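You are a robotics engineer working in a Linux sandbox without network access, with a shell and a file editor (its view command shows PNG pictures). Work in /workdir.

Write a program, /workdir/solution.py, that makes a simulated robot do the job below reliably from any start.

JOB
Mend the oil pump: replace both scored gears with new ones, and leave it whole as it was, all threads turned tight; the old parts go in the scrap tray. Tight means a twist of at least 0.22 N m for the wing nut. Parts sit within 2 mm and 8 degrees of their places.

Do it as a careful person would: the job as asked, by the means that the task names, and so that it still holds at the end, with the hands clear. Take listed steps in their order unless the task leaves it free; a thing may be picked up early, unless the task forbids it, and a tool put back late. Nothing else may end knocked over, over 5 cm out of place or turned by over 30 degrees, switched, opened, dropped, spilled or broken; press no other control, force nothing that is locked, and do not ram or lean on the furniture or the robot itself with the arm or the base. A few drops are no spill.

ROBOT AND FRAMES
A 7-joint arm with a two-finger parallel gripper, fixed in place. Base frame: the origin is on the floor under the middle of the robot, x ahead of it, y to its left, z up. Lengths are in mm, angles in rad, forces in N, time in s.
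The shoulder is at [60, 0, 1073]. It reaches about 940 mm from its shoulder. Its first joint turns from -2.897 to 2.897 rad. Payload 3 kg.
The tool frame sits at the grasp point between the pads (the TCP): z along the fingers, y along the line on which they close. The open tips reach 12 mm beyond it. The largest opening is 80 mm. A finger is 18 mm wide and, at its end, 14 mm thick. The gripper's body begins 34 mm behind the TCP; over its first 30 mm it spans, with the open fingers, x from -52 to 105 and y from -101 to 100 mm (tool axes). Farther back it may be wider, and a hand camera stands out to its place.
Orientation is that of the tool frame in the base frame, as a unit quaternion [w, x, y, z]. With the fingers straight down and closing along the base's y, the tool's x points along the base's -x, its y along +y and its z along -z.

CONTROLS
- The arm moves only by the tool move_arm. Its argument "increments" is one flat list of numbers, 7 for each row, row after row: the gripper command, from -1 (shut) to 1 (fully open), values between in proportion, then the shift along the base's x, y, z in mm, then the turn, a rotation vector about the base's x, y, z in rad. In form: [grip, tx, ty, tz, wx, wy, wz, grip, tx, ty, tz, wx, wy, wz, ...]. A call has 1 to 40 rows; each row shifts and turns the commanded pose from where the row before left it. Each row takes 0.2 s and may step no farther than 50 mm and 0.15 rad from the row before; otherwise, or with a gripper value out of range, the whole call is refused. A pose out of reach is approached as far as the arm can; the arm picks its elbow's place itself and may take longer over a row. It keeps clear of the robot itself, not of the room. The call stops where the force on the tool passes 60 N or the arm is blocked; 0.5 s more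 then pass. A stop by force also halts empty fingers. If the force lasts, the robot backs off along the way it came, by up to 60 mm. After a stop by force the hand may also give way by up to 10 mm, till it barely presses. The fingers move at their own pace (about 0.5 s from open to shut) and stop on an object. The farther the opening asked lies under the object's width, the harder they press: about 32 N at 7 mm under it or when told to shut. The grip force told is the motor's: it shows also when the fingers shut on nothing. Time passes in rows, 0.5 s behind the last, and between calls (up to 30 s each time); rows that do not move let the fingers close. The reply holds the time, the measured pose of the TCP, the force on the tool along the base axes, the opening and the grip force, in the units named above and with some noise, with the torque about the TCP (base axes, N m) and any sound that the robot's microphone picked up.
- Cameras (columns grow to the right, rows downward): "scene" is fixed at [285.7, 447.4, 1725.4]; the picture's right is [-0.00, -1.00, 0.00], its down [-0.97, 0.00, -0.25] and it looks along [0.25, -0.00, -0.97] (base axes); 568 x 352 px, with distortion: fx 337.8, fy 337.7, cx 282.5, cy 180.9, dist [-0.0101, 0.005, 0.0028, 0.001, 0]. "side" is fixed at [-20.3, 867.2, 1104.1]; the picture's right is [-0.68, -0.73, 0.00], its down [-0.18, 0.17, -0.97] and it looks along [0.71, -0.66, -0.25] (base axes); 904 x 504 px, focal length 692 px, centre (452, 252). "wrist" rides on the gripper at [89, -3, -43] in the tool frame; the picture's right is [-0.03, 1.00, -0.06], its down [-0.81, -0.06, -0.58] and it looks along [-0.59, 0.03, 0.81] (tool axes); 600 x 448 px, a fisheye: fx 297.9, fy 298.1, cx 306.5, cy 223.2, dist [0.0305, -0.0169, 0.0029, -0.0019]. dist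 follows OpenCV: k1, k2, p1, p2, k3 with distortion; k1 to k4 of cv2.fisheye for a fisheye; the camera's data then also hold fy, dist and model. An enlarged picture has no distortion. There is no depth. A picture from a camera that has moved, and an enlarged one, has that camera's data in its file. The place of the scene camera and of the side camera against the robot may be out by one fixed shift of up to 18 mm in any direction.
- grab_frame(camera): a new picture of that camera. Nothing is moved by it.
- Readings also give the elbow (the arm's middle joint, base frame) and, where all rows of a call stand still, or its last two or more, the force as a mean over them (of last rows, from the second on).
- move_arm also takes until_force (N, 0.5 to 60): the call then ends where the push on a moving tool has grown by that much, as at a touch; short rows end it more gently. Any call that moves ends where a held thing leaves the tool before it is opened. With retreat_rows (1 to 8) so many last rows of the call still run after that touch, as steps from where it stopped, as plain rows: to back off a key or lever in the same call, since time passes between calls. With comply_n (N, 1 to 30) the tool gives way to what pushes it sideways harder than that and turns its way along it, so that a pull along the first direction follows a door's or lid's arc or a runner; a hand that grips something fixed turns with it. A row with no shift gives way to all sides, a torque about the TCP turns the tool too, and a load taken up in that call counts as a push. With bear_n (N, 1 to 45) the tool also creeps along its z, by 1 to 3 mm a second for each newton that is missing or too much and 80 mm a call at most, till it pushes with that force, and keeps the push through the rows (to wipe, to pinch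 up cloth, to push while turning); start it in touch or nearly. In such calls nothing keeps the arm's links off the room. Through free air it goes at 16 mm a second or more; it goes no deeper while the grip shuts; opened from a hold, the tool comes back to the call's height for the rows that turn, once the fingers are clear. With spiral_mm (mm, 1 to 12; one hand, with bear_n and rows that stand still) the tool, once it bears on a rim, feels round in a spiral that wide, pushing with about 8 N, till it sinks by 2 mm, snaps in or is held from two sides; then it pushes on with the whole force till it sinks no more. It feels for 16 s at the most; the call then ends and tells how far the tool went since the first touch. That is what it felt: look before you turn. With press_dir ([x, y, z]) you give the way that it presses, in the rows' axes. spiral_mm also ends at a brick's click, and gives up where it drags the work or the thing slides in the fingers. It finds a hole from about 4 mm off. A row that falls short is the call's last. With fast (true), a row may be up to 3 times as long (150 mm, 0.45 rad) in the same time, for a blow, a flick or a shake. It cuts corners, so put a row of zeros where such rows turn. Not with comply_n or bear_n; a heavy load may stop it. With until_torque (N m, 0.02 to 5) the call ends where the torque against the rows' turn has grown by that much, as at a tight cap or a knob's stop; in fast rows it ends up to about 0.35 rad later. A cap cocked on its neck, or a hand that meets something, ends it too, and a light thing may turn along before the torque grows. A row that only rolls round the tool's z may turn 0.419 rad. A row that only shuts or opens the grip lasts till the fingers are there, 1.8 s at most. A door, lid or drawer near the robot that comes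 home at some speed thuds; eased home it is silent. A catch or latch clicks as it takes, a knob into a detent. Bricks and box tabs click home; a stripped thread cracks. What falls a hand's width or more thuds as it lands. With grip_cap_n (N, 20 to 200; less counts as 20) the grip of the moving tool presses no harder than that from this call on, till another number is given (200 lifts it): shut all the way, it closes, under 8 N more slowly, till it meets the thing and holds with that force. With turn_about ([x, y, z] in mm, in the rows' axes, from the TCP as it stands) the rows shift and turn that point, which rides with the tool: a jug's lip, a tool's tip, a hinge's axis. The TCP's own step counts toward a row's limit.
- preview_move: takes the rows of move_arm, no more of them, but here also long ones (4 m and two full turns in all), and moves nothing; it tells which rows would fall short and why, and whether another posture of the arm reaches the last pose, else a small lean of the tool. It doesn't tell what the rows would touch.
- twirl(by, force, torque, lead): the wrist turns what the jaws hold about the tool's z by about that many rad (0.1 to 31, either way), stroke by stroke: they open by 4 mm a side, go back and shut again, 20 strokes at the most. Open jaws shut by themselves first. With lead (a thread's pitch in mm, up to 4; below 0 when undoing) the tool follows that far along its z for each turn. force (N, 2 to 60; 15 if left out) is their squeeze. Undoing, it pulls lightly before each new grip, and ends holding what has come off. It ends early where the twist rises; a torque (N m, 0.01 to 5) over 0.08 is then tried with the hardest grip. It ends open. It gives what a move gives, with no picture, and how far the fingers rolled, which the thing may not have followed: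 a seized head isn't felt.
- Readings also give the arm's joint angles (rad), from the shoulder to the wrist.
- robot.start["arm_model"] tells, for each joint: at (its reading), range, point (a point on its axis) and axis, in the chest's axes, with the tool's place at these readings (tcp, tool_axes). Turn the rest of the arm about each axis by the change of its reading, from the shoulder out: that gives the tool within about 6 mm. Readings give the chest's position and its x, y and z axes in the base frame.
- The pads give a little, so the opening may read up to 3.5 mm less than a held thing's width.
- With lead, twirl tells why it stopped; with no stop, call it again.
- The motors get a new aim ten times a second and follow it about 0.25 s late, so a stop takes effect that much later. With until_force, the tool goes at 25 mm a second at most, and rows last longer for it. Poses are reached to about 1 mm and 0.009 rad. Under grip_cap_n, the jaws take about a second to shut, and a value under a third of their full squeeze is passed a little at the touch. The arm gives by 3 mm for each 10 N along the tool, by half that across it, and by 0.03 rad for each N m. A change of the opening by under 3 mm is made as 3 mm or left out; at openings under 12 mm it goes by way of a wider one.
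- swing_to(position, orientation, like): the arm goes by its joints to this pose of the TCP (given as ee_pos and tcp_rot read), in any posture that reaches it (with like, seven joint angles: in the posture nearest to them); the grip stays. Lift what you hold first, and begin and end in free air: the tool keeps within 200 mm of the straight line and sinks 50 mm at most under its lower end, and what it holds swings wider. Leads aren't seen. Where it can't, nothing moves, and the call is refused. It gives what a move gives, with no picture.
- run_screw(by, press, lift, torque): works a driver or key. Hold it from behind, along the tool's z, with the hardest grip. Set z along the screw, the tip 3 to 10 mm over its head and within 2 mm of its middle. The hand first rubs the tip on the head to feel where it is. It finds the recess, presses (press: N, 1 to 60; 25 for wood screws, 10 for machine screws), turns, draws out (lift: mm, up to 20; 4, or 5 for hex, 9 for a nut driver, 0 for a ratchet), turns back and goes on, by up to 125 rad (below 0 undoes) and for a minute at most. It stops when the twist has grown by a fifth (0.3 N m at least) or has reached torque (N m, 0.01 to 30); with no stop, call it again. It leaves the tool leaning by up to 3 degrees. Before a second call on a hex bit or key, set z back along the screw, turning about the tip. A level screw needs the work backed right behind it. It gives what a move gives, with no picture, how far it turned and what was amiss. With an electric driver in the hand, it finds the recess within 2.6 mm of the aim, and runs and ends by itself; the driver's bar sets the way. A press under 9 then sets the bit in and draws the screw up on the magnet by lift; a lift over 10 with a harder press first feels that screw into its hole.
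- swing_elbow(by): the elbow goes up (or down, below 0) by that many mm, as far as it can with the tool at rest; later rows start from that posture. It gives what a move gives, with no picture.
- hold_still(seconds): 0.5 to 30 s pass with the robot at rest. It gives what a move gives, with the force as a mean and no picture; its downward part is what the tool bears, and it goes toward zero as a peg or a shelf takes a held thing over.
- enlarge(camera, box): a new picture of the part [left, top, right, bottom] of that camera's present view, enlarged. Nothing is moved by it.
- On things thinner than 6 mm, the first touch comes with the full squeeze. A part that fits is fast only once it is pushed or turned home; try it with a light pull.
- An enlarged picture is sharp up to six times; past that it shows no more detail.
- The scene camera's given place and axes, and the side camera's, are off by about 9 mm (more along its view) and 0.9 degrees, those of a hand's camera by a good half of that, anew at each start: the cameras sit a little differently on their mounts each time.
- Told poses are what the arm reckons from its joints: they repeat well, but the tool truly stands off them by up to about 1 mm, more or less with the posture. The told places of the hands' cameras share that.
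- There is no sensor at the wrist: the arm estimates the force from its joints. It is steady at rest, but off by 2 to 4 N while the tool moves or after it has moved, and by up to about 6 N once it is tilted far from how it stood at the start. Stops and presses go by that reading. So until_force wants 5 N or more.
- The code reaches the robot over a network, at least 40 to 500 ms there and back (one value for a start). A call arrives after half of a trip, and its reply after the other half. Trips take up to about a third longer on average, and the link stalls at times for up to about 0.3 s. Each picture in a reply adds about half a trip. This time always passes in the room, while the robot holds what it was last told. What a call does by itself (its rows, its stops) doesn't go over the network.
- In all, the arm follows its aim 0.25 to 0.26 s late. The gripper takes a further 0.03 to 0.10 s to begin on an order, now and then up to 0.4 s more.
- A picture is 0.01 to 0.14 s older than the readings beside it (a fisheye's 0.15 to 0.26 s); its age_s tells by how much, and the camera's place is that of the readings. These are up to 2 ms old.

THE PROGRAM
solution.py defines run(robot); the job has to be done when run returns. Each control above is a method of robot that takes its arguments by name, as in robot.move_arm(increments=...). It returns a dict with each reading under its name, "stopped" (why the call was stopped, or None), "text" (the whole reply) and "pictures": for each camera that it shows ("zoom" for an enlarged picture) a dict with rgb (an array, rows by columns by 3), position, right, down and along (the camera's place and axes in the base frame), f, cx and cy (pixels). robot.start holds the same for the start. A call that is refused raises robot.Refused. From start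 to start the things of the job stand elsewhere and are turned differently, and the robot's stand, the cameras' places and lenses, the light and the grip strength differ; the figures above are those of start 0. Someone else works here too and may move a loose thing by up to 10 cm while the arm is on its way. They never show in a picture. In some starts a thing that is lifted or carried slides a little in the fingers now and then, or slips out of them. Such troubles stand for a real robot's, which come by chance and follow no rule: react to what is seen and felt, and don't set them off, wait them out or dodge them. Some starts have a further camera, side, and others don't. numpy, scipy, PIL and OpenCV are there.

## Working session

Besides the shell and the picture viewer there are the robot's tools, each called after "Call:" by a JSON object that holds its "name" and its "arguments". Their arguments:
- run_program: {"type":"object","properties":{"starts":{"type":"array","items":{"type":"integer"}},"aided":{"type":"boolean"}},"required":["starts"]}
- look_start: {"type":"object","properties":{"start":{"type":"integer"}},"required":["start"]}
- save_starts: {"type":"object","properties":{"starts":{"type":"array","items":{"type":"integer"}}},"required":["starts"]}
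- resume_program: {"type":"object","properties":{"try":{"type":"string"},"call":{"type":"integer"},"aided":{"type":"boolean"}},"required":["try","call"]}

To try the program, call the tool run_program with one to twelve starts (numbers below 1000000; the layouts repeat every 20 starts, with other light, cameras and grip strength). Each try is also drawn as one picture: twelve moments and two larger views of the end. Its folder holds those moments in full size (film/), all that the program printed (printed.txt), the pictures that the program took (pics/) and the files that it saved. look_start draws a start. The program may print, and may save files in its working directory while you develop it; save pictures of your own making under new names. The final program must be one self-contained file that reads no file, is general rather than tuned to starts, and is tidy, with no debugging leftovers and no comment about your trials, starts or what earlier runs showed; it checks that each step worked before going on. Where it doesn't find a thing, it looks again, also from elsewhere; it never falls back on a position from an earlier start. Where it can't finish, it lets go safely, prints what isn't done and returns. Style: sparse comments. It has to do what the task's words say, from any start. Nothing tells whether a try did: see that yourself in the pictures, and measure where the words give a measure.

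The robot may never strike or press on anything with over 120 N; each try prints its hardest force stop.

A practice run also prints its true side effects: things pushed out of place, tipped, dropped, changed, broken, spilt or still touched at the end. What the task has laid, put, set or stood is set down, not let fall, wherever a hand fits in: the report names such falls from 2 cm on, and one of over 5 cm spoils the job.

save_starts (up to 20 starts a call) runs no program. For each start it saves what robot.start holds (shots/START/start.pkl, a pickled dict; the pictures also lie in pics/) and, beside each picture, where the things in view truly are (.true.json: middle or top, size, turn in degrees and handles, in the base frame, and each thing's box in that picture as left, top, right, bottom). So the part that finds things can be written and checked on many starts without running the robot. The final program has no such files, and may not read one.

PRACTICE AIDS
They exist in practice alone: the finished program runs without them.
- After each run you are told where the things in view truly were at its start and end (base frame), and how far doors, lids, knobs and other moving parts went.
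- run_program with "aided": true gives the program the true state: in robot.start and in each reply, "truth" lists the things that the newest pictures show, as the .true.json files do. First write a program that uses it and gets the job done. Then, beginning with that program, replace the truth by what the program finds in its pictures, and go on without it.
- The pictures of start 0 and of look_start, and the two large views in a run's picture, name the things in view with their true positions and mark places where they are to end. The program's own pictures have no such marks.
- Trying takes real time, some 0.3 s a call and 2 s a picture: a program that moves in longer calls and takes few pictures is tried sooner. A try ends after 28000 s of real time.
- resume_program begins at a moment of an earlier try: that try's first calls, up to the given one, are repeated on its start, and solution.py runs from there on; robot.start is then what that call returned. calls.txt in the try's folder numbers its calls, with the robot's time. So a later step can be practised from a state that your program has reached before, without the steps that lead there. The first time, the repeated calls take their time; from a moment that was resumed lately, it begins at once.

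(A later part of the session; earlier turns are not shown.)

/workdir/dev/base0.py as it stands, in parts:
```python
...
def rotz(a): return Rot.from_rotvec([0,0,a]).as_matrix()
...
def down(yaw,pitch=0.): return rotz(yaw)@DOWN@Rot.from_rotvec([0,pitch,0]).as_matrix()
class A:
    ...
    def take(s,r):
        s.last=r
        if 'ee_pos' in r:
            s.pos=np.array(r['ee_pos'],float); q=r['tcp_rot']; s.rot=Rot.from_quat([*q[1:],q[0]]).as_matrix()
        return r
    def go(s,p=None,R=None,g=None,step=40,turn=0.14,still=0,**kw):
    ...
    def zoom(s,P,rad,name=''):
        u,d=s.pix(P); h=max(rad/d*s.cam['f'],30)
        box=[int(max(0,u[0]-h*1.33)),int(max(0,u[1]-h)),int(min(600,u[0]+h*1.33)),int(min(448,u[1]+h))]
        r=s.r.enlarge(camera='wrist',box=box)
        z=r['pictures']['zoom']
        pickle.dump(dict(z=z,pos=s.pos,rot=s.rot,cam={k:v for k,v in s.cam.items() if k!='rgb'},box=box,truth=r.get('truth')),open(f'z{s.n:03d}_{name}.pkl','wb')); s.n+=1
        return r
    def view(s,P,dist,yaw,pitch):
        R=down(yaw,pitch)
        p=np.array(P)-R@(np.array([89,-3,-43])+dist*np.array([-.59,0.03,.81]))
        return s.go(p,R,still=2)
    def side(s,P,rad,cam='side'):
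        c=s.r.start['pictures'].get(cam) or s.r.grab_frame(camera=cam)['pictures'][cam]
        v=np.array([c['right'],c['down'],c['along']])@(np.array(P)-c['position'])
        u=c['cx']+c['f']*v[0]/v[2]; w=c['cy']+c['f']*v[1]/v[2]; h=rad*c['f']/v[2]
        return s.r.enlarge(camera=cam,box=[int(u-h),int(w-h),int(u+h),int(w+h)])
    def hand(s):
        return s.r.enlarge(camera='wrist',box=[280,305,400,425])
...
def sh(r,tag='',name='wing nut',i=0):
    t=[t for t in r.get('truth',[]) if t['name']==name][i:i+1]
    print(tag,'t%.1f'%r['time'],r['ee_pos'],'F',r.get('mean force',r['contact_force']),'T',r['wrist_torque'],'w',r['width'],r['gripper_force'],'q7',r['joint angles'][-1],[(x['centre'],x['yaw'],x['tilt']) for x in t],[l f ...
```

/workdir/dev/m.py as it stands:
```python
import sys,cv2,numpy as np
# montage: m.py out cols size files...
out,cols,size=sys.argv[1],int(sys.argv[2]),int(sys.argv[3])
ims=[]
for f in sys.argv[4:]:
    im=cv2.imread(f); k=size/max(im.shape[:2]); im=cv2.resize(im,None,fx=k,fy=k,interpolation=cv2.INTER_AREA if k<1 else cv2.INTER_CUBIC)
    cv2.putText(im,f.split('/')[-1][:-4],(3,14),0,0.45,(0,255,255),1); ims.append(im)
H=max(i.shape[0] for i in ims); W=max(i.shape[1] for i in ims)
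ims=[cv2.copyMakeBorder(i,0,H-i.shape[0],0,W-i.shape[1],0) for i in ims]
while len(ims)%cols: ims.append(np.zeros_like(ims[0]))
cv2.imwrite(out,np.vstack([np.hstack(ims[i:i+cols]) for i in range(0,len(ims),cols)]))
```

Call:
{"name": "resume_program", "arguments": {"try": "007_start0", "call": 31, "aided": true}}

```text
start 0: the program ran to its end; ended at 170 s after 59 calls; force stops 0; side effects: op nut0 is still touched; picture: runs/008_start0/film.png
truly, at the start (base frame, mm): new gear middle [400.0, 470.0, 771.0], turned 60.0 degrees; new gear middle [560.0, 467.0, 760.0], turned -137.0 degrees; pump cover middle [619.0, 347.0, 816.0], turned -49.0 degrees; wing nut middle [557.0, 358.0, 821.0], turned -49.0 degrees; wing nut middle [622.0, 283.0, 821.0], turned 151.0 degrees; wing nut middle [649.0, 373.0, 822.0], turned 23.0 degrees; scored gear middle [602.0, 356.0, 798.0], turned -49.0 degrees; scored gear middle [626.0, 328.0, 798.0], turned -31.0 degrees; scrap tray top [810.0, 146.0, 744.0], turned -65.0 degrees; scrap tray middle [810.0, 146.0, 758.0], turned -65.0 degrees
truly, at the end (base frame, mm): new gear middle [400.0, 470.0, 771.0], turned 60.0 degrees; new gear middle [560.0, 467.0, 760.0], turned -137.0 degrees; pump cover middle [620.0, 346.0, 816.0], turned -49.0 degrees; wing nut middle [557.0, 358.0, 826.0], turned 102.0 degrees; wing nut middle [622.0, 283.0, 821.0], turned 151.0 degrees; wing nut middle [649.0, 373.0, 822.0], turned 23.0 degrees; scored gear middle [603.0, 355.0, 798.0], turned -50.0 degrees; scrap tray top [810.0, 146.0, 744.0], turned -65.0 degrees; leaflet middle [777.0, 571.0, 876.0], turned -68.0 degrees; scrap tray middle [810.0, 146.0, 758.0], turned -65.0 degrees
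.1] w 31.0 31.8 q7 -0.702 [([557.0, 358.0, 826.0], -180.0, 0)] [] wall 124
fw t144.3 [557.4, 358.0, 834.6] F [-0.1, -0.5, 1.2] T [-0.07, 0.08, 0.13] w 31.0 32.2 q7 -0.63 [([557.0, 358.0, 826.0], 176.0, 0)] [] wall 125
fw t145.9 [557.3, 358.0, 834.6] F [0.0, -0.7, 1.7] T [-0.08, -0.09, -0.01] w 31.0 31.8 q7 -0.553 [([557.0, 358.0, 826.0], 171.0, 0)] [] wall 126
fw t147.5 [557.3, 358.0, 834.6] F [-0.9, 0.2, 0.5] T [-0.04, 0.05, 0.04] w 31.0 32.3 q7 -0.483 [([557.0, 358.0, 826.0], 166.0, 0)] [] wall 128
fw t149.1 [557.3, 358.1, 834.6] F [-0.3, 0.1, 0.7] T [-0.1, -0.07, 0.02] w 31.0 32.2 q7 -0.408 [([557.0, 358.0, 826.0], 161.0, 0)] [] wall 129
fw t150.7 [557.3, 358.1, 834.5] F [0.0, 1.2, 1.6] T [-0.3, -0.03, 0.09] w 31.0 31.7 q7 -0.339 [([557.0, 358.0, 826.0], 157.0, 0)] [] wall 130
fw t152.3 [557.3, 358.1, 834.5] F [0.9, 0.1, 1.1] T [-0.17, 0.07, -0.09] w 31.0 32.4 q7 -0.265 [([557.0, 358.0, 826.0], 152.0, 0)] [] wall 131
fw t153.9 [557.3, 358.1, 834.5] F [0.0, 0.0, 0.5] T [-0.02, 0.13, -0.04] w 31.0 31.8 q7 -0.195 [([557.0, 358.0, 826.0], 148.0, 0)] [] wall 133
fw t155.5 [557.3, 358.1, 834.5] F [1.8, 0.0, -0.1] T [-0.08, 0.0, -0.15] w 31.0 31.9 q7 -0.124 [([557.0, 358.0, 826.0], 143.0, 0)] [] wall 134
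fw t157.2 [557.3, 358.1, 834.5] F [0.6, 1.8, 0.9] T [-0.14, 0.09, 0.07] w 31.0 31.3 q7 -0.054 [([557.0, 358.0, 826.0], 139.0, 0)] [] wall 135
fw t158.8 [557.3, 358.1, 834.5] F [0.8, 0.6, 2.1] T [-0.2, 0.11, 0.17] w 31.0 32.2 q7 0.016 [([557.0, 358.0, 826.0], 134.0, 0)] [] wall 136
fw t160.3 [557.3, 358.1, 834.5] F [0.4, 0.8, 2.1] T [-0.21, 0.06, 0.02] w 31.0 32.2 q7 0.093 [([557.0, 358.0, 826.0], 129.0, 0)] [] wall 138
fw t162.0 [557.3, 358.1, 834.5] F [-0.3, 0.2, 2.0] T [-0.13, -0.16, 0.11] w 31.0 31.9 q7 0.162 [([557.0, 358.0, 826.0], 125.0, 0)] [] wall 139
fw t163.6 [557.3, 358.1, 834.4] F [-0.9, 1.1, 1.8] T [-0.07, -0.05, -0.07] w 31.0 32.7 q7 0.234 [([557.0, 358.0, 826.0], 120.0, 0)] [] wall 140
fw t165.2 [557.3, 358.1, 834.4] F [-0.7, 0.7, 0.7] T [-0.17, -0.15, 0.03] w 31.0 31.8 q7 0.302 [([557.0, 358.0, 826.0], 116.0, 0)] [] wall 141
fw t166.8 [557.2, 358.2, 834.4] F [0.1, 0.3, 1.3] T [-0.09, -0.08, -0.08] w 31.0 31.3 q7 0.375 [([557.0, 358.0, 826.0], 111.0, 0)] [] wall 143
fw t168.5 [557.2, 358.2, 834.4] F [-0.4, 0.4, 0.8] T [-0.08, -0.08, 0.18] w 31.0 31.7 q7 0.447 [([557.0, 358.0, 826.0], 107.0, 0)] [] wall 144
fw t170.1 [557.2, 358.2, 834.4] F [1.1, 0.8, 0.2] T [-0.24, 0.07, -0.1] w 31.0 31.3 q7 0.522 [([557.0, 358.0, 826.0], 102.0, 0)] [] wall 145
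```

```bash
cd /workdir; d=$(ls -d runs/*|tail -1); sed -E 's/ wall [0-9]+//; s/\[55[0-9.]+, 35[0-9.]+, /[/g; s/ \[\]//; s/T \[[-0-9.]+, [-0-9.]+, /T [/; s/F \[[-0-9.]+, [-0-9.]+, /F [/' $d/printed.txt | cut -c1-200
```

```text
yaw t75.5 [869.0] F [0.86] T [0.08] w 31.0 31.5 q7 -1.908 [([861.0], -102.0, 0)]
down t80.2 [834.9] F [2.5] T [0.02] w 31.0 32.2 q7 -1.878 [([827.0], -102.0, 0)] ["stopped in row 20: the force on the tool changed by as much as was asked; the commanded pose now lies on the row's li
 t81.3 [834.9] F [2.44] T [0.02] w 31.0 31.9 q7 -1.878 [([827.0], -102.0, 0)]
turn0 t83.2 [834.8] F [0.7] T [0.2] w 31.0 32.3 q7 -1.48 [([827.0], -128.0, 0)] ['stopped in row 4: the torque grew by the amount asked; the commanded pose is now the measured one']
time: 83.2
ee_pos: [834.8]
tcp_rot: [0.0, 0.935, -0.356, 0.001]
contact_force: [0.4, 0.2, 0.7]
wrist_torque: [-0.05, -0.09, 0.2]
width: 31.0
gripper_force: 32.3
joint angles: [0.108, 0.616, 0.532, 1.957, -0.476, 0.695, -1.48]
elbow: [294.8, 66.9, 1290.0]
joints allow a turn about the tool's z of: [4.363, -2.443]
chest position: [-0.0, 0.0, 1073.0]
chest axes: [[1.0, 0.0, 0.0], [0.0, 1.0, 0.0], [0.0, 0.0, 1.0]]
stopped in row 4: the torque grew by the amount asked; the commanded pose is now the measured one
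 t84.3 [834.8] F [0.82] T [0.21] w 31.0 32.4 q7 -1.48 [([827.0], -128.0, 0)]
 t85.4 [834.8] F [0.82] T [0.21] w 31.0 32.5 q7 -1.48 [([827.0], -128.0, 0)]
 t86.5 [834.8] F [0.84] T [0.2] w 31.0 31.6 q7 -1.48 [([827.0], -128.0, 0)]
back t88.1 [834.8] F [0.5] T [0.31] w 31.0 31.9 q7 -1.552 [([827.0], -123.0, 0)]
back t89.7 [834.8] F [0.8] T [-0.07] w 31.0 32.1 q7 -1.623 [([827.0], -119.0, 0)]
back t91.4 [834.9] F [1.6] T [0.01] w 31.0 31.5 q7 -1.698 [([827.0], -114.0, 0)]
back t93.0 [834.9] F [0.9] T [0.2] w 31.0 31.7 q7 -1.77 [([827.0], -109.0, 0)]
back t94.6 [834.9] F [0.0] T [0.09] w 31.0 32.0 q7 -1.838 [([827.0], -105.0, 0)]
back t96.2 [834.9] F [0.5] T [0.05] w 31.0 31.4 q7 -1.911 [([827.0], -100.0, 0)]
back t97.8 [834.9] F [2.3] T [0.13] w 31.0 32.5 q7 -1.977 [([827.0], -96.0, 0)]
back t99.4 [834.8] F [0.8] T [0.12] w 31.0 31.8 q7 -2.051 [([827.0], -93.0, 0)]
back t101.0 [834.8] F [0.3] T [0.06] w 31.0 31.9 q7 -2.128 [([827.0], -88.0, 0)]
back t102.6 [834.8] F [0.5] T [0.06] w 31.0 31.8 q7 -2.194 [([827.0], -84.0, 0)]
back t104.2 [834.9] F [-0.2] T [0.11] w 31.0 32.1 q7 -2.276 [([827.0], -79.0, 0)]
back t105.8 [834.9] F [1.4] T [-0.09] w 31.0 32.1 q7 -2.344 [([827.0], -74.0, 0)]
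fw t107.4 [834.9] F [0.3] T [0.07] w 31.0 31.6 q7 -2.276 [([827.0], -79.0, 0)]
fw t109.0 [834.9] F [0.4] T [0.13] w 31.0 31.9 q7 -2.203 [([827.0], -83.0, 0)]
fw t110.6 [834.9] F [0.1] T [-0.09] w 31.0 31.9 q7 -2.131 [([827.0], -88.0, 0)]
fw t112.2 [834.9] F [0.0] T [-0.02] w 31.0 32.3 q7 -2.061 [([827.0], -92.0, 0)]
fw t113.8 [834.8] F [0.8] T [0.17] w 31.0 32.6 q7 -1.988 [([827.0], -97.0, 0)]
fw t115.4 [834.8] F [0.6] T [0.04] w 31.0 32.1 q7 -1.915 [([827.0], -102.0, 0)]
fw t117.0 [834.8] F [-0.4] T [0.08] w 31.0 32.3 q7 -1.847 [([827.0], -106.0, 0)]
fw t118.6 [834.8] F [0.3] T [-0.11] w 31.0 32.4 q7 -1.772 [([827.0], -111.0, 0)]
fw t120.2 [834.8] F [0.8] T [0.16] w 31.0 31.9 q7 -1.702 [([827.0], -115.0, 0)]
fw t121.8 [834.8] F [0.5] T [0.12] w 31.0 32.0 q7 -1.627 [([827.0], -120.0, 0)]
fw t123.5 [834.8] F [0.2] T [0.01] w 31.0 32.8 q7 -1.555 [([827.0], -125.0, 0)]
fw t125.1 [834.7] F [0.0] T [0.07] w 31.0 32.8 q7 -1.485 [([827.0], -129.0, 0)]
fw t126.7 [834.7] F [0.9] T [0.1] w 31.0 32.1 q7 -1.414 [([827.0], -134.0, 0)]
fw t128.3 [834.7] F [1.0] T [-0.14] w 31.0 31.6 q7 -1.344 [([827.0], -138.0, 0)]
fw t129.9 [834.7] F [0.6] T [-0.01] w 31.0 32.3 q7 -1.269 [([827.0], -143.0, 0)]
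fw t131.5 [834.7] F [-0.3] T [0.1] w 31.0 32.1 q7 -1.199 [([827.0], -148.0, 0)]
fw t133.1 [834.7] F [0.5] T [-0.08] w 31.0 32.9 q7 -1.127 [([827.0], -152.0, 0)]
fw t134.7 [834.7] F [0.3] T [0.04] w 31.0 32.1 q7 -1.056 [([827.0], -157.0, 0)]
fw t136.3 [834.7] F [-0.4] T [-0.07] w 31.0 32.5 q7 -0.986 [([827.0], -161.0, 0)]
fw t137.9 [834.7] F [-0.3] T [-0.04] w 31.0 32.0 q7 -0.911 [([827.0], -166.0, 0)]
fw t139.5 [834.6] F [-1.0] T [0.05] w 31.0 32.2 q7 -0.843 [([827.0], -171.0, 0)]
fw t141.1 [834.6] F [-0.6] T [0.18] w 31.0 32.2 q7 -0.773 [([827.0], -175.0, 0)]
fw t142.7 [834.6] F [0.2] T [0.1] w 31.0 31.8 q7 -0.702 [([826.0], -180.0, 0)]
fw t144.3 [834.6] F [1.2] T [0.13] w 31.0 32.2 q7 -0.63 [([826.0], 176.0, 0)]
fw t145.9 [834.6] F [1.7] T [-0.01] w 31.0 31.8 q7 -0.553 [([826.0], 171.0, 0)]
fw t147.5 [834.6] F [0.5] T [0.04] w 31.0 32.3 q7 -0.483 [([826.0], 166.0, 0)]
fw t149.1 [834.6] F [0.7] T [0.02] w 31.0 32.2 q7 -0.408 [([826.0], 161.0, 0)]
fw t150.7 [834.5] F [1.6] T [0.09] w 31.0 31.7 q7 -0.339 [([826.0], 157.0, 0)]
fw t152.3 [834.5] F [1.1] T [-0.09] w 31.0 32.4 q7 -0.265 [([826.0], 152.0, 0)]
fw t153.9 [834.5] F [0.5] T [-0.04] w 31.0 31.8 q7 -0.195 [([826.0], 148.0, 0)]
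fw t155.5 [834.5] F [-0.1] T [-0.15] w 31.0 31.9 q7 -0.124 [([826.0], 143.0, 0)]
fw t157.2 [834.5] F [0.9] T [0.07] w 31.0 31.3 q7 -0.054 [([826.0], 139.0, 0)]
fw t158.8 [834.5] F [2.1] T [0.17] w 31.0 32.2 q7 0.016 [([826.0], 134.0, 0)]
fw t160.3 [834.5] F [2.1] T [0.02] w 31.0 32.2 q7 0.093 [([826.0], 129.0, 0)]
fw t162.0 [834.5] F [2.0] T [0.11] w 31.0 31.9 q7 0.162 [([826.0], 125.0, 0)]
fw t163.6 [834.4] F [1.8] T [-0.07] w 31.0 32.7 q7 0.234 [([826.0], 120.0, 0)]
fw t165.2 [834.4] F [0.7] T [0.03] w 31.0 31.8 q7 0.302 [([826.0], 116.0, 0)]
fw t166.8 [834.4] F [1.3] T [-0.08] w 31.0 31.3 q7 0.375 [([826.0], 111.0, 0)]
fw t168.5 [834.4] F [0.8] T [0.18] w 31.0 31.7 q7 0.447 [([826.0], 107.0, 0)]
fw t170.1 [834.4] F [0.2] T [-0.1] w 31.0 31.3 q7 0.522 [([826.0], 102.0, 0)]
```

```bash
cd /workdir; cat >> dev/base0.py <<'EOF'
def s2(r,tag=''):
    t=[t for t in r.get('truth',[]) if t['name']=='wing nut'][0]
    q=r['tcp_rot']; R=Rot.from_quat([*q[1:],q[0]]).as_matrix()
    extra=[l[:90] for l in r['text'].split('\n') if not l.startswith(('time','ee_pos','tcp','contact','mean','wrist','width','gripper','joint','elbow','chest'))]
    print(tag,'z',r['ee_pos'][2],'Fz',r['contact_force'][2],'Tz',r['wrist_torque'][2],'w',r['width'],'yaw %.1f'%np.degrees(np.arctan2(R[1,1],R[0,1])),'nut',t['centre'][2],t['yaw'],*extra)
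EOF
cat dev/base0.py > solution.py; cat >> solution.py <<'EOF'
def run(robot):
    a=A(robot); a.g=0
    G=lambda w:w/40-1
    def rows(r,**kw): return a.take(robot.move_arm(increments=[float(x) for q in r for x in q],**kw))
    Z=[-1,0,0,0,0,0,0]
    s2(rows([[-1,0,0,0,0,0,-0.25]]*4+[Z]*2),'yaw')
    s2(rows([[-1,0,0,-2,0,0,0]]*22,until_force=8),'down')
    pitch=1.25
    for i in range(14):
        n=8 if i<7 else 30
        r=rows([[-1,0,0,0,0,0,-np.pi/n]]*n,until_torque=0.45); s2(r,'turn%d'%i)
        if r['stopped']: break
        r=rows([[G(38),0,0,0,0,0,0],[G(38),0,0,-pitch/2,0,0,0]]+[[G(38),0,0,0,0,0,np.pi/8]]*8+[Z])
    s2(a.take(robot.hold_still(seconds=0.5)))
    for i in range(5):
        s2(rows([[-1,0,0,0,0,0,0.03]]*4+[Z]),'back')
    for i in range(24):
        s2(rows([[-1,0,0,0,0,0,-0.02]]*4+[Z]),'fw')
EOF
```

```text
(no output)
```

Call:
{"name": "resume_program", "arguments": {"try": "007_start0", "call": 31, "aided": true}}

```text
start 0: the program ran to its end; ended at 223 s after 57 calls; force stops 2, the hardest at 76 N; side effects: op cover is still touched; op nut0 is still touched; picture: runs/009_start0/film.png
truly, at the start (base frame, mm): new gear middle [400.0, 470.0, 771.0], turned 60.0 degrees; new gear middle [560.0, 467.0, 760.0], turned -137.0 degrees; pump cover middle [619.0, 347.0, 816.0], turned -49.0 degrees; wing nut middle [557.0, 358.0, 821.0], turned -49.0 degrees; wing nut middle [622.0, 283.0, 821.0], turned 151.0 degrees; wing nut middle [649.0, 373.0, 822.0], turned 23.0 degrees; scored gear middle [602.0, 356.0, 798.0], turned -49.0 degrees; scored gear middle [626.0, 328.0, 798.0], turned -31.0 degrees; scrap tray top [810.0, 146.0, 744.0], turned -65.0 degrees; scrap tray middle [810.0, 146.0,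 758.0], turned -65.0 degrees
truly, at the end (base frame, mm): new gear middle [400.0, 470.0, 771.0], turned 60.0 degrees; new gear middle [560.0, 467.0, 760.0], turned -137.0 degrees; pump cover middle [620.0, 347.0, 816.0], turned -49.0 degrees; wing nut middle [557.0, 358.0, 821.0], turned -112.0 degrees; wing nut middle [622.0, 283.0, 821.0], turned 151.0 degrees; wing nut middle [649.0, 373.0, 822.0], turned 23.0 degrees; scored gear middle [603.0, 356.0, 798.0], turned -49.0 degrees; scored gear middle [626.0, 329.0, 798.0], turned -29.0 degrees; scrap tray top [810.0, 146.0, 744.0], turned -65.0 degrees; leaflet middle [777.0, 571.0, 876.0], turned -68.0 degrees; scrap tray middle [810.0, 146.0, 758.0], turned -65.0 degrees
st at 76 N
back z 829.2 Fz 1.0 Tz 0.04 w 0.0 yaw 68.6 nut 821.0 -113.0 stops so far: 2, the hardest at 76 N
back z 829.1 Fz -0.3 Tz -0.05 w 0.0 yaw 75.4 nut 821.0 -113.0 stops so far: 2, the hardest at 76 N
fw z 828.9 Fz 1.5 Tz 0.08 w 0.0 yaw 70.7 nut 821.0 -113.0 stops so far: 2, the hardest at 76 N
fw z 829.0 Fz 1.1 Tz 0.03 w 0.0 yaw 66.3 nut 821.0 -113.0 stops so far: 2, the hardest at 76 N
fw z 829.1 Fz 1.4 Tz 0.15 w 0.0 yaw 61.6 nut 821.0 -113.0 stops so far: 2, the hardest at 76 N
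fw z 829.0 Fz 2.7 Tz 0.0 w 0.0 yaw 57.1 nut 821.0 -113.0 stops so far: 2, the hardest at 76 N
fw z 829.1 Fz 1.9 Tz 0.08 w 0.0 yaw 52.4 nut 821.0 -113.0 stops so far: 2, the hardest at 76 N
fw z 829.0 Fz 2.6 Tz 0.17 w 0.0 yaw 48.4 nut 821.0 -113.0 stops so far: 2, the hardest at 76 N
fw z 828.8 Fz 2.3 Tz 0.28 w 0.0 yaw 43.6 nut 821.0 -113.0 stops so far: 2, the hardest at 76 N
fw z 829.0 Fz 3.9 Tz -0.05 w 0.0 yaw 38.9 nut 821.0 -113.0 stops so far: 2, the hardest at 76 N
fw z 828.8 Fz 2.9 Tz -0.1 w 0.0 yaw 33.9 nut 821.0 -113.0 stops so far: 2, the hardest at 76 N
fw z 828.8 Fz 1.1 Tz -0.08 w 0.0 yaw 29.3 nut 821.0 -113.0 stops so far: 2, the hardest at 76 N
fw z 828.5 Fz 1.3 Tz 0.05 w 0.0 yaw 24.6 nut 821.0 -113.0 stops so far: 2, the hardest at 76 N
fw z 828.6 Fz 1.6 Tz 0.33 w 0.0 yaw 19.9 nut 821.0 -113.0 stops so far: 2, the hardest at 76 N
fw z 828.5 Fz -0.3 Tz 0.15 w 0.0 yaw 15.9 nut 821.0 -113.0 stops so far: 2, the hardest at 76 N
fw z 828.3 Fz 1.1 Tz 0.13 w 0.0 yaw 10.9 nut 821.0 -113.0 stops so far: 2, the hardest at 76 N
fw z 828.1 Fz 1.5 Tz 0.27 w 0.0 yaw 6.5 nut 821.0 -113.0 stops so far: 2, the hardest at 76 N
fw z 828.6 Fz 4.6 Tz 0.25 w 0.0 yaw 1.8 nut 821.0 -113.0 stops so far: 2, the hardest at 76 N
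fw z 828.4 Fz 0.6 Tz 0.33 w 0.0 yaw -2.8 nut 821.0 -113.0 stops so far: 2, the hardest at 76 N
fw z 828.4 Fz 1.2 Tz 0.43 w 0.0 yaw -6.7 nut 821.0 -113.0 stops so far: 2, the hardest at 76 N
fw z 828.1 Fz 0.8 Tz 0.45 w 0.0 yaw -11.2 nut 821.0 -112.0 stops so far: 2, the hardest at 76 N
fw z 828.2 Fz -0.9 Tz -0.17 w 0.0 yaw -16.9 nut 821.0 -112.0 stops so far: 2, the hardest at 76 N
fw z 828.0 Fz -0.7 Tz 0.1 w 0.0 yaw -21.3 nut 821.0 -112.0 stops so far: 2, the hardest at 76 N
fw z 828.0 Fz -1.1 Tz -0.15 w 0.0 yaw -26.1 nut 821.0 -112.0 stops so far: 2, the hardest at 76 N
fw z 828.2 Fz -1.1 Tz -0.07 w 0.0 yaw -30.7 nut 821.0 -112.0 stops so far: 2, the hardest at 76 N
fw z 828.8 Fz -1.3 Tz 0.01 w 0.0 yaw -35.0 nut 821.0 -112.0 stops so far: 2, the hardest at 76 N
```

```bash
cd /workdir; d=$(ls -d runs/*|tail -1); head -8 $d/printed.txt
```

```text
yaw z 868.8 Fz 0.8 Tz 0.18 w 31.0 yaw -106.4 nut 861.0 -102.0
down z 834.6 Fz 2.0 Tz 0.12 w 31.0 yaw -106.3 nut 827.0 -102.0 stopped in row 20: the force on the tool changed by as much as was asked; the commanded po
turn0 z 834.1 Fz 1.4 Tz 0.08 w 31.0 yaw 74.3 nut 826.0 78.0
turn1 z 835.0 Fz 1.2 Tz 0.15 w 30.2 yaw 74.3 nut 826.0 -91.0
turn2 z 834.3 Fz 0.3 Tz 0.0 w 0.0 yaw 46.4 nut 826.0 -78.0 stops so far: 1, the hardest at 75 N
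turn3 z 833.5 Fz 0.9 Tz -0.09 w 0.0 yaw 46.7 nut 825.0 131.0 stops so far: 1, the hardest at 75 N
turn4 z 832.4 Fz 0.5 Tz -0.07 w 0.0 yaw 46.7 nut 824.0 -48.0 stops so far: 1, the hardest at 75 N
turn5 z 832.8 Fz 0.2 Tz 0.09 w 0.0 yaw 46.2 nut 824.0 135.0 stops so far: 1, the hardest at 75 N
```

```bash
cd /workdir; d=$(ls -d runs/*|tail -1); sed -n 9,18p $d/printed.txt; sed -n 30,42p $d/calls.txt | tr '\n' ';'; ls $d/film | tr '\n' ' '
```

```text
turn6 z 831.3 Fz 0.0 Tz 0.02 w 0.0 yaw 46.6 nut 823.0 -47.0 stops so far: 1, the hardest at 75 N
turn7 z 830.1 Fz 0.6 Tz -0.08 w 0.0 yaw 46.8 nut 823.0 132.0 stops so far: 1, the hardest at 75 N
turn8 z 830.2 Fz 0.3 Tz -0.05 w 0.0 yaw 46.9 nut 822.0 -46.0 stops so far: 1, the hardest at 75 N
turn9 z 829.5 Fz 2.3 Tz 0.11 w 0.0 yaw 46.6 nut 821.0 130.0 stops so far: 1, the hardest at 75 N
turn10 z 828.5 Fz -0.2 Tz 0.02 w 0.0 yaw 46.6 nut 821.0 -39.0 stops so far: 1, the hardest at 75 N
turn11 z 827.9 Fz 1.1 Tz -0.11 w 0.0 yaw 46.9 nut 821.0 -113.0 stops so far: 1, the hardest at 75 N
turn12 z 829.0 Fz 1.3 Tz -0.09 w 0.0 yaw 41.3 nut 821.0 -113.0 stops so far: 2, the hardest at 76 N stopped in row 16: the torque grew by the amount asked; the commanded pose is now the meas
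 z 829.0 Fz 1.3 Tz -0.09 w 0.0 yaw 41.2 nut 821.0 -113.0 stops so far: 2, the hardest at 76 N
back z 829.1 Fz 2.8 Tz 0.09 w 0.0 yaw 47.7 nut 821.0 -113.0 stops so far: 2, the hardest at 76 N
back z 828.6 Fz 2.1 Tz -0.03 w 0.0 yaw 54.5 nut 821.0 -113.0 stops so far: 2, the hardest at 76 N
30 73.5 s enlarge;31 73.6 s enlarge;32 75.7 s move_arm;33 80.4 s move_arm;34 82.6 s move_arm;35 85.6 s move_arm;36 87.8 s move_arm;37 91.0 s move_arm;38 93.3 s move_arm;39 96.5 s move_arm;40 98.7 s move_arm;41 101.9 s move_arm;42 104.1 s move_arm;00_73s.png 01_86s.png 02_91s.png 03_102s.png 04_115s.png 05_126s.png 06_146s.png 07_156s.png 08_175s.png 09_197s.png 10_208s.png 11_223s.png 
```

View /workdir/runs/009_start0/film.png

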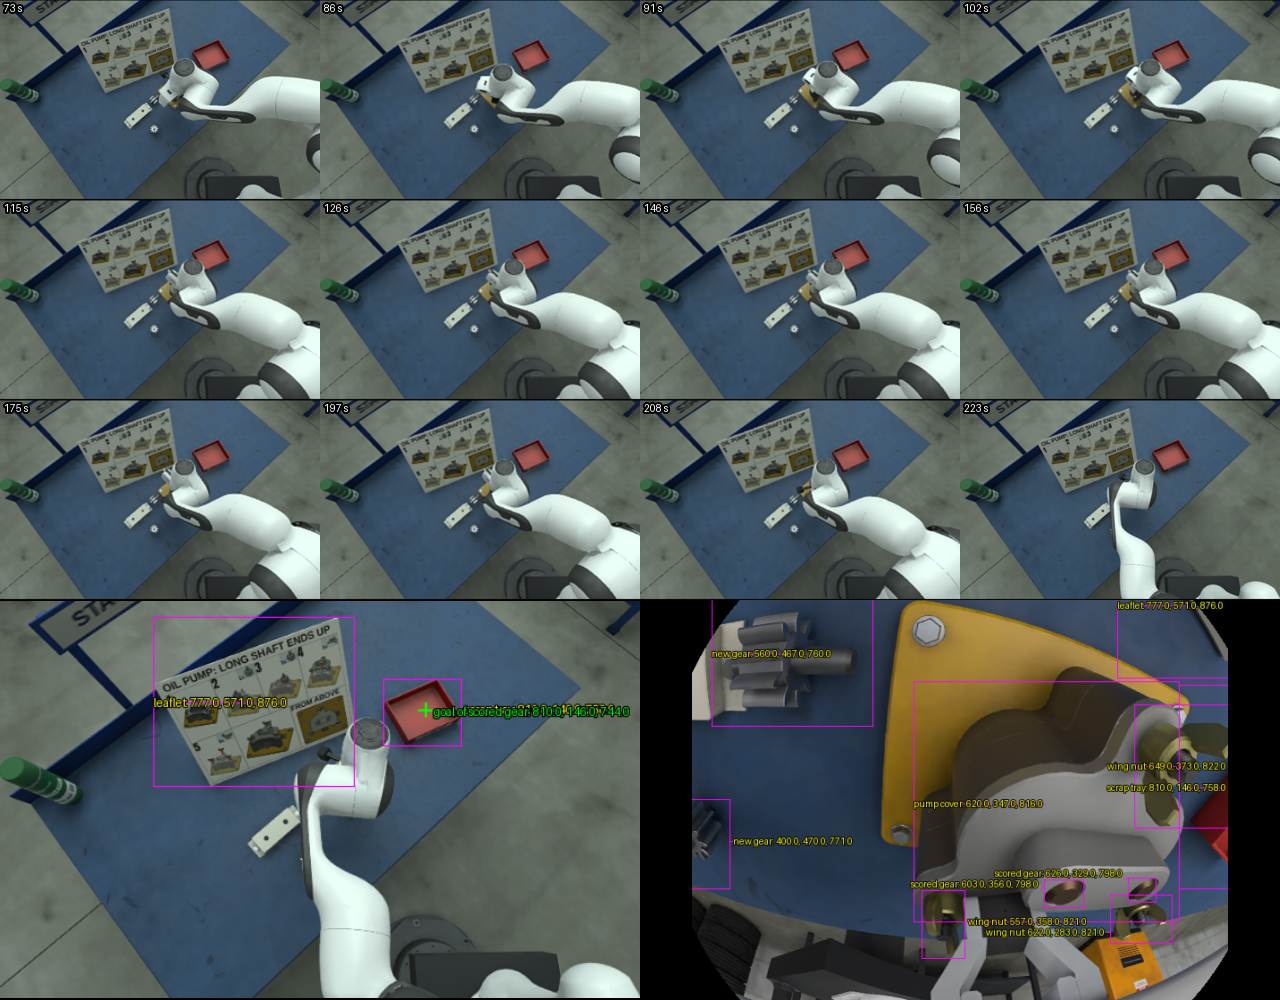

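```bash
cd /workdir
cat dev/base0.py > solution.py; cat >> solution.py <<'EOF'
def run(robot):
    a=A(robot)
    k=1.027; o=np.array([615,342.4,740]); yaw=np.radians(-49)
    P=lambda *v:o+rotz(yaw)@np.array(v)*k
    n=P(-48.5,-32.05,68.9)
    R=down(yaw+np.pi)
    G=lambda w:w/40-1
    def rows(r,**kw): return a.take(robot.move_arm(increments=[float(x) for q in r for x in q],**kw))
    def e(tag): print(tag,np.round(a.pos-n,1),a.last['joint angles'][2],a.last['joint angles'][6],a.last['time'],end=' ')
    Z=[-1,0,0,0,0,0,0]; O=[G(24),0,0,0,0,0,0]
    a.go(n+[0,0,100],R,g=24)
    a.go(n+[0,0,15],R,step=15,still=2); e('at')
    s2(rows([Z])); a.hand()
    pitch=1.25
    def back(sg,dz): return rows([O,[G(24),0,0,22,0,0,0],O]+[[G(24),0,0,0,0,0,-sg*np.pi/8]]*8+[O,[G(24),0,0,-11,0,0,0],[G(24),0,0,-11+dz,0,0,0]])
    for i in range(14):
        r=rows([Z]+[[-1,0,0,pitch/16,0,0,np.pi/8]]*8); e('t'); s2(r)
        z=a.pos[2]; up=0
        if i>=7:
            r=rows([[-1,0,0,5,0,0,0]]); up=5
            if a.pos[2]>z+2: break
        back(1,-up); e('b')
    s2(rows([[-1,0,0,5,0,0,0]]*6+[Z],until_force=10),'lift'); a.hand(); a.side(n+[0,0,35],45)
    s2(rows([[-1,0,0,0,0,0,-np.pi/8]]*0+[Z]),'yaw')
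    s2(rows([[-1,0,0,-2,0,0,0]]*22,until_force=8),'down'); a.hand()
    for i in range(14):
        m=8 if i<7 else 30
        r=rows([Z]+[[-1,0,0,-pitch/2/m,0,0,-np.pi/m]]*m,until_torque=0.4); e('t'); s2(r)
        if r['stopped']: break
        back(-1,0); e('b')
    a.hand()
    for i in range(20):
        s2(rows([[-1,0,0,0,0,0,-0.02]]*4+[Z]),'fw')
    a.hand()
EOF
```

```text
(no output)
```

```bash
cd /workdir; sed -i 's/R=down(yaw+np.pi)$/R=down(yaw)/' solution.py; grep -n "R=down" solution.py
```

```text
44:        R=down(yaw,pitch)
71:    R=down(yaw)
```

Call:
{"name": "run_program", "arguments": {"starts": [0], "aided": true}}

```text
start 0: the program ran to its end; ended at 197 s after 75 calls; force stops 0; side effects: op nut0 is still touched; picture: runs/010_start0/film.png
truly, at the start (base frame, mm): new gear middle [400.0, 470.0, 771.0], turned 60.0 degrees; new gear middle [560.0, 467.0, 760.0], turned -137.0 degrees; pump cover middle [619.0, 347.0, 816.0], turned -49.0 degrees; wing nut middle [557.0, 358.0, 821.0], turned -49.0 degrees; wing nut middle [622.0, 283.0, 821.0], turned 151.0 degrees; wing nut middle [649.0, 373.0, 822.0], turned 23.0 degrees; scored gear middle [602.0, 356.0, 798.0], turned -49.0 degrees; scored gear middle [626.0, 328.0, 798.0], turned -31.0 degrees; scrap tray top [810.0, 146.0, 744.0], turned -65.0 degrees; scrap tray middle [810.0, 146.0, 758.0], turned -65.0 degrees
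truly, at the end (base frame, mm): new gear middle [400.0, 470.0, 771.0], turned 60.0 degrees; new gear middle [560.0, 467.0, 760.0], turned -137.0 degrees; pump cover middle [619.0, 347.0, 816.0], turned -49.0 degrees; wing nut middle [557.0, 358.0, 821.0], turned -103.0 degrees; wing nut middle [622.0, 283.0, 821.0], turned 151.0 degrees; wing nut middle [649.0, 373.0, 822.0], turned 23.0 degrees; scored gear middle [626.0, 328.0, 798.0], turned -31.0 degrees; scrap tray top [810.0, 146.0, 744.0], turned -65.0 degrees; leaflet middle [777.0, 571.0, 876.0], turned -68.0 degrees; scrap tray middle [810.0, 146.0, 758.0], turned -65.0 degrees
Fz 1.6 Tz 0.15 w 14.5 yaw 40.6 nut 826.0 -49.0
b [ 0.3 -0.6 20.7] 0.895 -1.136 91.7 t [ 0.  -0.3 20.5] 0.354 1.689 95.1  z 831.3 Fz 1.4 Tz 0.04 w 14.7 yaw 40.9 nut 825.0 131.0
b [-0.3  0.4 20.2] 0.881 -1.136 98.7 t [ 0.5 -0.8 19.9] 0.34 1.686 102.5  z 830.7 Fz 2.7 Tz 0.13 w 14.7 yaw 40.6 nut 824.0 -49.0
b [-0.3  0.2 19.6] 0.86 -1.148 106.1 t [ 0.2 -0.7 19. ] 0.325 1.674 108.8  z 829.8 Fz 0.6 Tz 0.2 w 14.7 yaw 41.0 nut 824.0 131.0
b [ 0.  -0.2 19. ] 0.855 -1.154 112.4 t [ 0.  -0.5 18.3] 0.307 1.66 116.6  z 829.1 Fz 1.2 Tz 0.03 w 14.7 yaw 41.2 nut 823.0 -49.0
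b [ 0.3  0.  18.1] 0.845 -1.161 120.2 t [ 0.2 -0.4 17.6] 0.3 1.656 122.8  z 828.4 Fz 1.0 Tz -0.13 w 14.7 yaw 41.1 nut 822.0 131.0
b [-0.1 -0.1 16.9] 0.82 -1.171 126.5 t [ 0.1 -0.4 16.6] 0.272 1.637 133.4  z 827.4 Fz 2.0 Tz 0.09 w 14.7 yaw 41.0 nut 822.0 -49.0
b [-0.1  0.2 16.7] 0.812 -1.173 137.1 t [ 0.1 -0.8 16.3] 0.262 1.637 147.2  z 827.1 Fz 0.7 Tz -0.03 w 14.7 yaw 41.0 nut 821.0 131.0
b [ 0.1  0.3 17.9] 0.791 -1.189 150.8 t [ 0.2 -0.5 17.7] 0.232 1.611 157.8  z 828.5 Fz 2.8 Tz 0.22 w 14.5 yaw 41.5 nut 821.0 -46.0
b [-0.2  0.1 18.3] 0.766 -1.204 161.4 t [-0.6  0.2 18.3] 0.747 -1.117 162.9  z 829.1 Fz 4.4 Tz 0.07 w 14.6 yaw -144.7 nut 821.0 -49.0 stopped in row 4: the torque grew by the amount asked; the commanded pose is now the measu
fw z 829.1 Fz 3.0 Tz 0.32 w 14.8 yaw -148.9 nut 821.0 -50.0
fw z 828.9 Fz 4.1 Tz 0.02 w 15.2 yaw -153.9 nut 821.0 -50.0
fw z 828.9 Fz 1.9 Tz 0.13 w 15.3 yaw -158.2 nut 821.0 -50.0
fw z 828.9 Fz 4.2 Tz 0.16 w 15.4 yaw -162.8 nut 821.0 -51.0
fw z 828.9 Fz 4.4 Tz 0.13 w 15.4 yaw -167.5 nut 821.0 -51.0
fw z 828.8 Fz 3.2 Tz 0.25 w 15.2 yaw -172.1 nut 821.0 -51.0
fw z 828.8 Fz 4.8 Tz 0.31 w 15.3 yaw -176.4 nut 821.0 -53.0
fw z 828.8 Fz 4.6 Tz 0.71 w 15.3 yaw 179.0 nut 821.0 -57.0
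fw z 828.8 Fz 3.7 Tz 0.64 w 15.4 yaw 174.7 nut 821.0 -61.0
fw z 828.8 Fz 2.8 Tz 0.58 w 15.5 yaw 170.6 nut 821.0 -65.0
fw z 828.8 Fz 2.2 Tz 0.59 w 15.6 yaw 165.7 nut 821.0 -69.0
fw z 828.8 Fz 2.8 Tz 0.79 w 15.8 yaw 161.4 nut 821.0 -73.0
fw z 828.8 Fz 3.1 Tz 1.02 w 15.9 yaw 156.9 nut 821.0 -77.0
fw z 828.8 Fz 2.7 Tz 1.06 w 16.1 yaw 152.7 nut 821.0 -81.0
fw z 828.8 Fz 2.5 Tz 1.09 w 16.4 yaw 148.0 nut 821.0 -85.0
fw z 828.7 Fz 3.7 Tz 0.95 w 16.7 yaw 143.7 nut 821.0 -89.0
fw z 828.7 Fz 3.5 Tz 1.09 w 17.1 yaw 139.3 nut 821.0 -92.0
fw z 828.6 Fz 5.2 Tz 1.33 w 17.5 yaw 134.9 nut 821.0 -96.0
fw z 828.5 Fz 5.7 Tz 1.51 w 18.0 yaw 130.2 nut 821.0 -100.0
fw z 828.4 Fz 1.0 Tz 1.5 w 18.6 yaw 125.9 nut 821.0 -103.0
```

```bash
cd /workdir; d=$(ls -d runs/*|tail -1); head -22 $d/printed.txt; python3 dev/m.py v/a.png 6 280 $d/pics/*zoom.png
```

```text
at [ 0.2 -0.1 14.9] 0.197 1.606 4.8  z 825.8 Fz 1.1 Tz 0.02 w 14.7 yaw 41.1 nut 821.0 -49.0
t [ 0.1 -0.3 15.4] 0.747 -1.21 8.3  z 826.2 Fz 0.8 Tz -0.02 w 14.7 yaw -138.8 nut 821.0 131.0
b [-0.1  0.2 15.8] 0.213 1.607 12.0 t [ 0.6 -0.8 15.9] 0.777 -1.197 14.6  z 826.7 Fz 0.2 Tz 0.02 w 14.7 yaw -138.6 nut 822.0 -49.0
b [ 0.   0.2 16.3] 0.239 1.616 18.2 t [ 0.2 -0.6 16.8] 0.81 -1.182 20.8  z 827.6 Fz -0.7 Tz 0.21 w 14.7 yaw -138.5 nut 822.0 132.0
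b [ 0.  -0.7 16.8] 0.262 1.634 24.4 t [-0.1 -0.4 17.5] 0.81 -1.175 27.7  z 828.3 Fz -1.0 Tz 0.25 w 14.7 yaw -139.0 nut 823.0 -49.0
b [ 0.2 -0.2 17.9] 0.311 1.662 32.1 t [ 0.  -0.3 18.7] 0.846 -1.157 34.8  z 829.5 Fz -0.1 Tz -0.05 w 14.7 yaw -138.9 nut 824.0 131.0
b [ 0.7  0.  19.4] 0.33 1.676 38.2 t [ 0.3 -0.5 18.9] 0.857 -1.155 40.8  z 829.7 Fz 1.9 Tz 0.04 w 14.7 yaw -138.7 nut 824.0 -48.0
b [-0.2  0.6 19.4] 0.346 1.684 44.4 t [ 0.2 -0.5 20.1] 0.869 -1.148 47.9  z 830.9 Fz -1.4 Tz 0.07 w 14.7 yaw -138.9 nut 825.0 132.0
b [-0.1  0.3 20.4] 0.349 1.688 52.2 t [ 0.6 -0.8 20.7] 0.892 -1.133 54.9  z 831.5 Fz -0.5 Tz -0.04 w 14.7 yaw -139.0 nut 826.0 -49.0
b [-0.1  0.4 21.1] 0.38 1.695 59.8 t [ 0.5 -0.8 21.5] 0.909 -1.131 62.4  z 832.3 Fz -0.1 Tz 0.04 w 14.7 yaw -138.8 nut 826.0 132.0
b [ 0.   0.5 21.8] 0.408 1.716 67.6 t [ 0.5 -0.5 23.4] 0.92 -1.134 70.2  z 834.2 Fz 0.6 Tz -0.13 w 14.5 yaw -138.7 nut 828.0 -48.0
lift z 868.6 Fz 0.4 Tz -0.15 w 14.5 yaw -138.8 nut 862.0 -48.0
yaw z 868.6 Fz 0.3 Tz -0.14 w 14.5 yaw -138.8 nut 862.0 -48.0
down z 833.2 Fz 2.0 Tz 0.04 w 14.5 yaw -138.8 nut 827.0 -48.0 stopped in row 19: the force on the tool changed by as much as was asked; the commanded po
t [-0.5  0.1 22.2] 0.394 1.703 82.1  z 833.0 Fz 0.4 Tz 0.2 w 14.4 yaw 41.3 nut 826.0 132.0
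b [-0.5  0.6 21.9] 0.906 -1.129 85.5 t [ 0.2 -0.7 21.4] 0.379 1.707 88.1  z 832.2 Fz 1.6 Tz 0.15 w 14.5 yaw 40.6 nut 826.0 -49.0
b [ 0.3 -0.6 20.7] 0.895 -1.136 91.7 t [ 0.  -0.3 20.5] 0.354 1.689 95.1  z 831.3 Fz 1.4 Tz 0.04 w 14.7 yaw 40.9 nut 825.0 131.0
b [-0.3  0.4 20.2] 0.881 -1.136 98.7 t [ 0.5 -0.8 19.9] 0.34 1.686 102.5  z 830.7 Fz 2.7 Tz 0.13 w 14.7 yaw 40.6 nut 824.0 -49.0
b [-0.3  0.2 19.6] 0.86 -1.148 106.1 t [ 0.2 -0.7 19. ] 0.325 1.674 108.8  z 829.8 Fz 0.6 Tz 0.2 w 14.7 yaw 41.0 nut 824.0 131.0
b [ 0.  -0.2 19. ] 0.855 -1.154 112.4 t [ 0.  -0.5 18.3] 0.307 1.66 116.6  z 829.1 Fz 1.2 Tz 0.03 w 14.7 yaw 41.2 nut 823.0 -49.0
b [ 0.3  0.  18.1] 0.845 -1.161 120.2 t [ 0.2 -0.4 17.6] 0.3 1.656 122.8  z 828.4 Fz 1.0 Tz -0.13 w 14.7 yaw 41.1 nut 822.0 131.0
b [-0.1 -0.1 16.9] 0.82 -1.171 126.5 t [ 0.1 -0.4 16.6] 0.272 1.637 133.4  z 827.4 Fz 2.0 Tz 0.09 w 14.7 yaw 41.0 nut 822.0 -49.0
```

View /workdir/v/a.png

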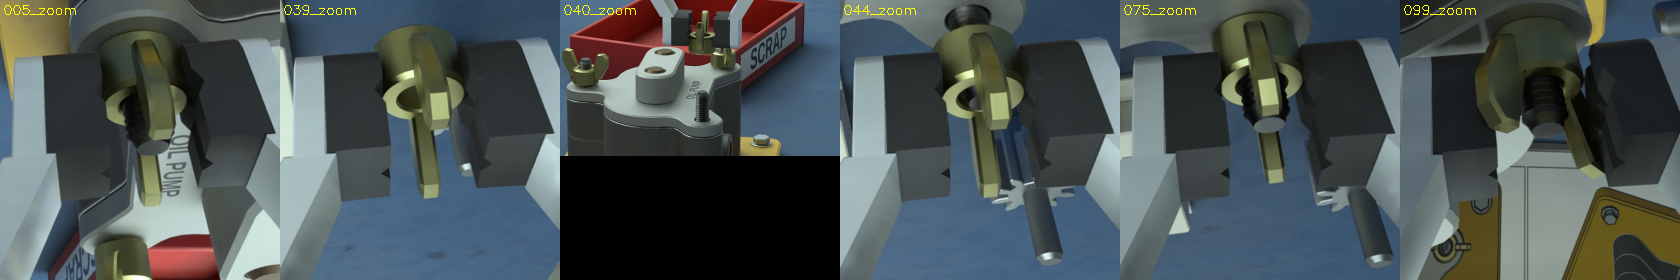

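```bash
cd /workdir
cat dev/base0.py > solution.py; cat >> solution.py <<'EOF'
def run(robot):
    a=A(robot)
    k=1.027; o=np.array([614.8,342.2,740]); yaw=np.radians(-49.2)
    P=lambda *v:o+rotz(yaw)@np.array(v)*k
    G=lambda w:w/40-1
    def rows(r,**kw): return a.take(robot.move_arm(increments=[float(x) for q in r for x in q],**kw))
    def sync(): a.p,a.R=a.pos.copy(),a.rot.copy()
    Z=[-1,0,0,0,0,0,0]; O=[G(26),0,0,0,0,0,0]
    def tour(C,name,rad,ys=(0,-1.4,1.4,2.8)):
        for y in ys:
            a.view(C,190,0.6+y,0); a.zoom(C,rad,name)
        a.view(C,330,0.6,0); a.zoom(C,rad,name)
        a.view(C,190,0.6,-0.4); a.zoom(C,rad,name)
        R=down(0.6+2.2); a.go(C+[0,0,110]-R@[80,0,0],R,still=2); a.zoom(C,rad,name)
    tour(P(0,0,60),'closed',75)
    a.go(a.p+[0,0,20],down(0.6))
    spots=[[480,230,740],[520,190,740],[560,150,740]]
    for xy,ny,spot in zip([(-48.5,-32.05),(48.5,-32.05),(0,45.7)],[-49,-29,23],spots):
        n=P(*xy,68.9); R=down(np.radians(ny))
        a.go(n+[0,0,60],R,g=26)
        a.go(n+[0,0,15.5],R,step=15,still=2)
        for i in range(14):
            rows([Z]+[[-1,0,0,1.25/16,0,0,np.pi/8]]*8)
            z=a.pos[2]; up=0
            if i>=5:
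                r=rows([[-1,0,0,5,0,0,0]]); up=5
                if a.pos[2]>z+2.5: break
            rows([O,[G(26),0,0,22,0,0,0],O]+[[G(26),0,0,0,0,0,-np.pi/8]]*8+[O,[G(26),0,0,-11,0,0,0],[G(26),0,0,-11-up,0,0,0]])
        print('strokes',i+1,a.pos-n,a.last['width'])
        sync(); a.g=0; a.go(a.p+[0,0,50],step=10,until_force=15)
        a.go(np.array(spot)+[0,0,140],down(1.0)); a.go(np.array(spot)+[0,0,30]); a.go(np.array(spot)+[0,0,5],step=2,until_force=8); print(a.pos)
        a.go(g=30); a.go(a.p+[0,0,130])
    R=down(yaw+np.pi)
    a.go(P(0,0,140),R,g=40); a.go(P(0,0,83),R,step=15,still=2); sh(a.go(g=0),'cover','pump cover'); a.zoom(P(0,0,70),60,'covergrip')
    sh(a.go(a.p+[0,0,40],step=4,until_force=25),'lift','pump cover'); a.zoom(a.p-[0,0,10],60,'coverheld'); a.side(a.p,80)
    a.go(a.p+[0,0,30]); spot=np.array([430,330,740]); a.go(spot+[0,0,150]); a.go(spot+[0,0,40]); sh(a.go(spot+[0,0,10],step=2,until_force=8),'set','pump cover')
    a.go(g=40); a.go(a.p+[0,0,150])
    tour(P(0,0,62),'open',65,ys=(0,1.4))
    for x in (-17.68,17.68):
        R=down(yaw+np.pi/2)
        a.go(P(x,0,140),down(yaw+np.pi),g=24); a.go(P(x,0,77),step=15,still=2); sh(a.go(g=0),'gear','scored gear'); 
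        sh(a.go(a.p+[0,0,45],step=4,until_force=25),'lift','scored gear'); a.go(a.p+[0,0,45]); a.zoom(a.p-[0,0,20],35,'gearheld')
        spot=np.array([760+x*0.5,150-x*1.5,744]); a.go(spot+[0,0,150],down(0.2)); a.go(spot+[0,0,70]); sh(a.go(spot+[0,0,40],step=2,until_force=8),'set','scored gear')
        a.go(g=30); a.go(a.p+[0,0,120])
        if x<0: a.view(P(0,0,60),190,0.6,0); a.zoom(P(0,0,60),60,'one')
    a.go(g=80)
    tour(P(0,0,62),'empty',65)
    tour(np.array([430,330,750]),'cover',70,ys=(0,1.4))
    tour(np.array([520,190,750]),'nut',20,ys=(0,1.4))
    a.go(a.p+[0,0,80])
    tour(np.array([400,470,775]),'gear',32,ys=(0,1.4))
EOF
```

```text
(no output)
```

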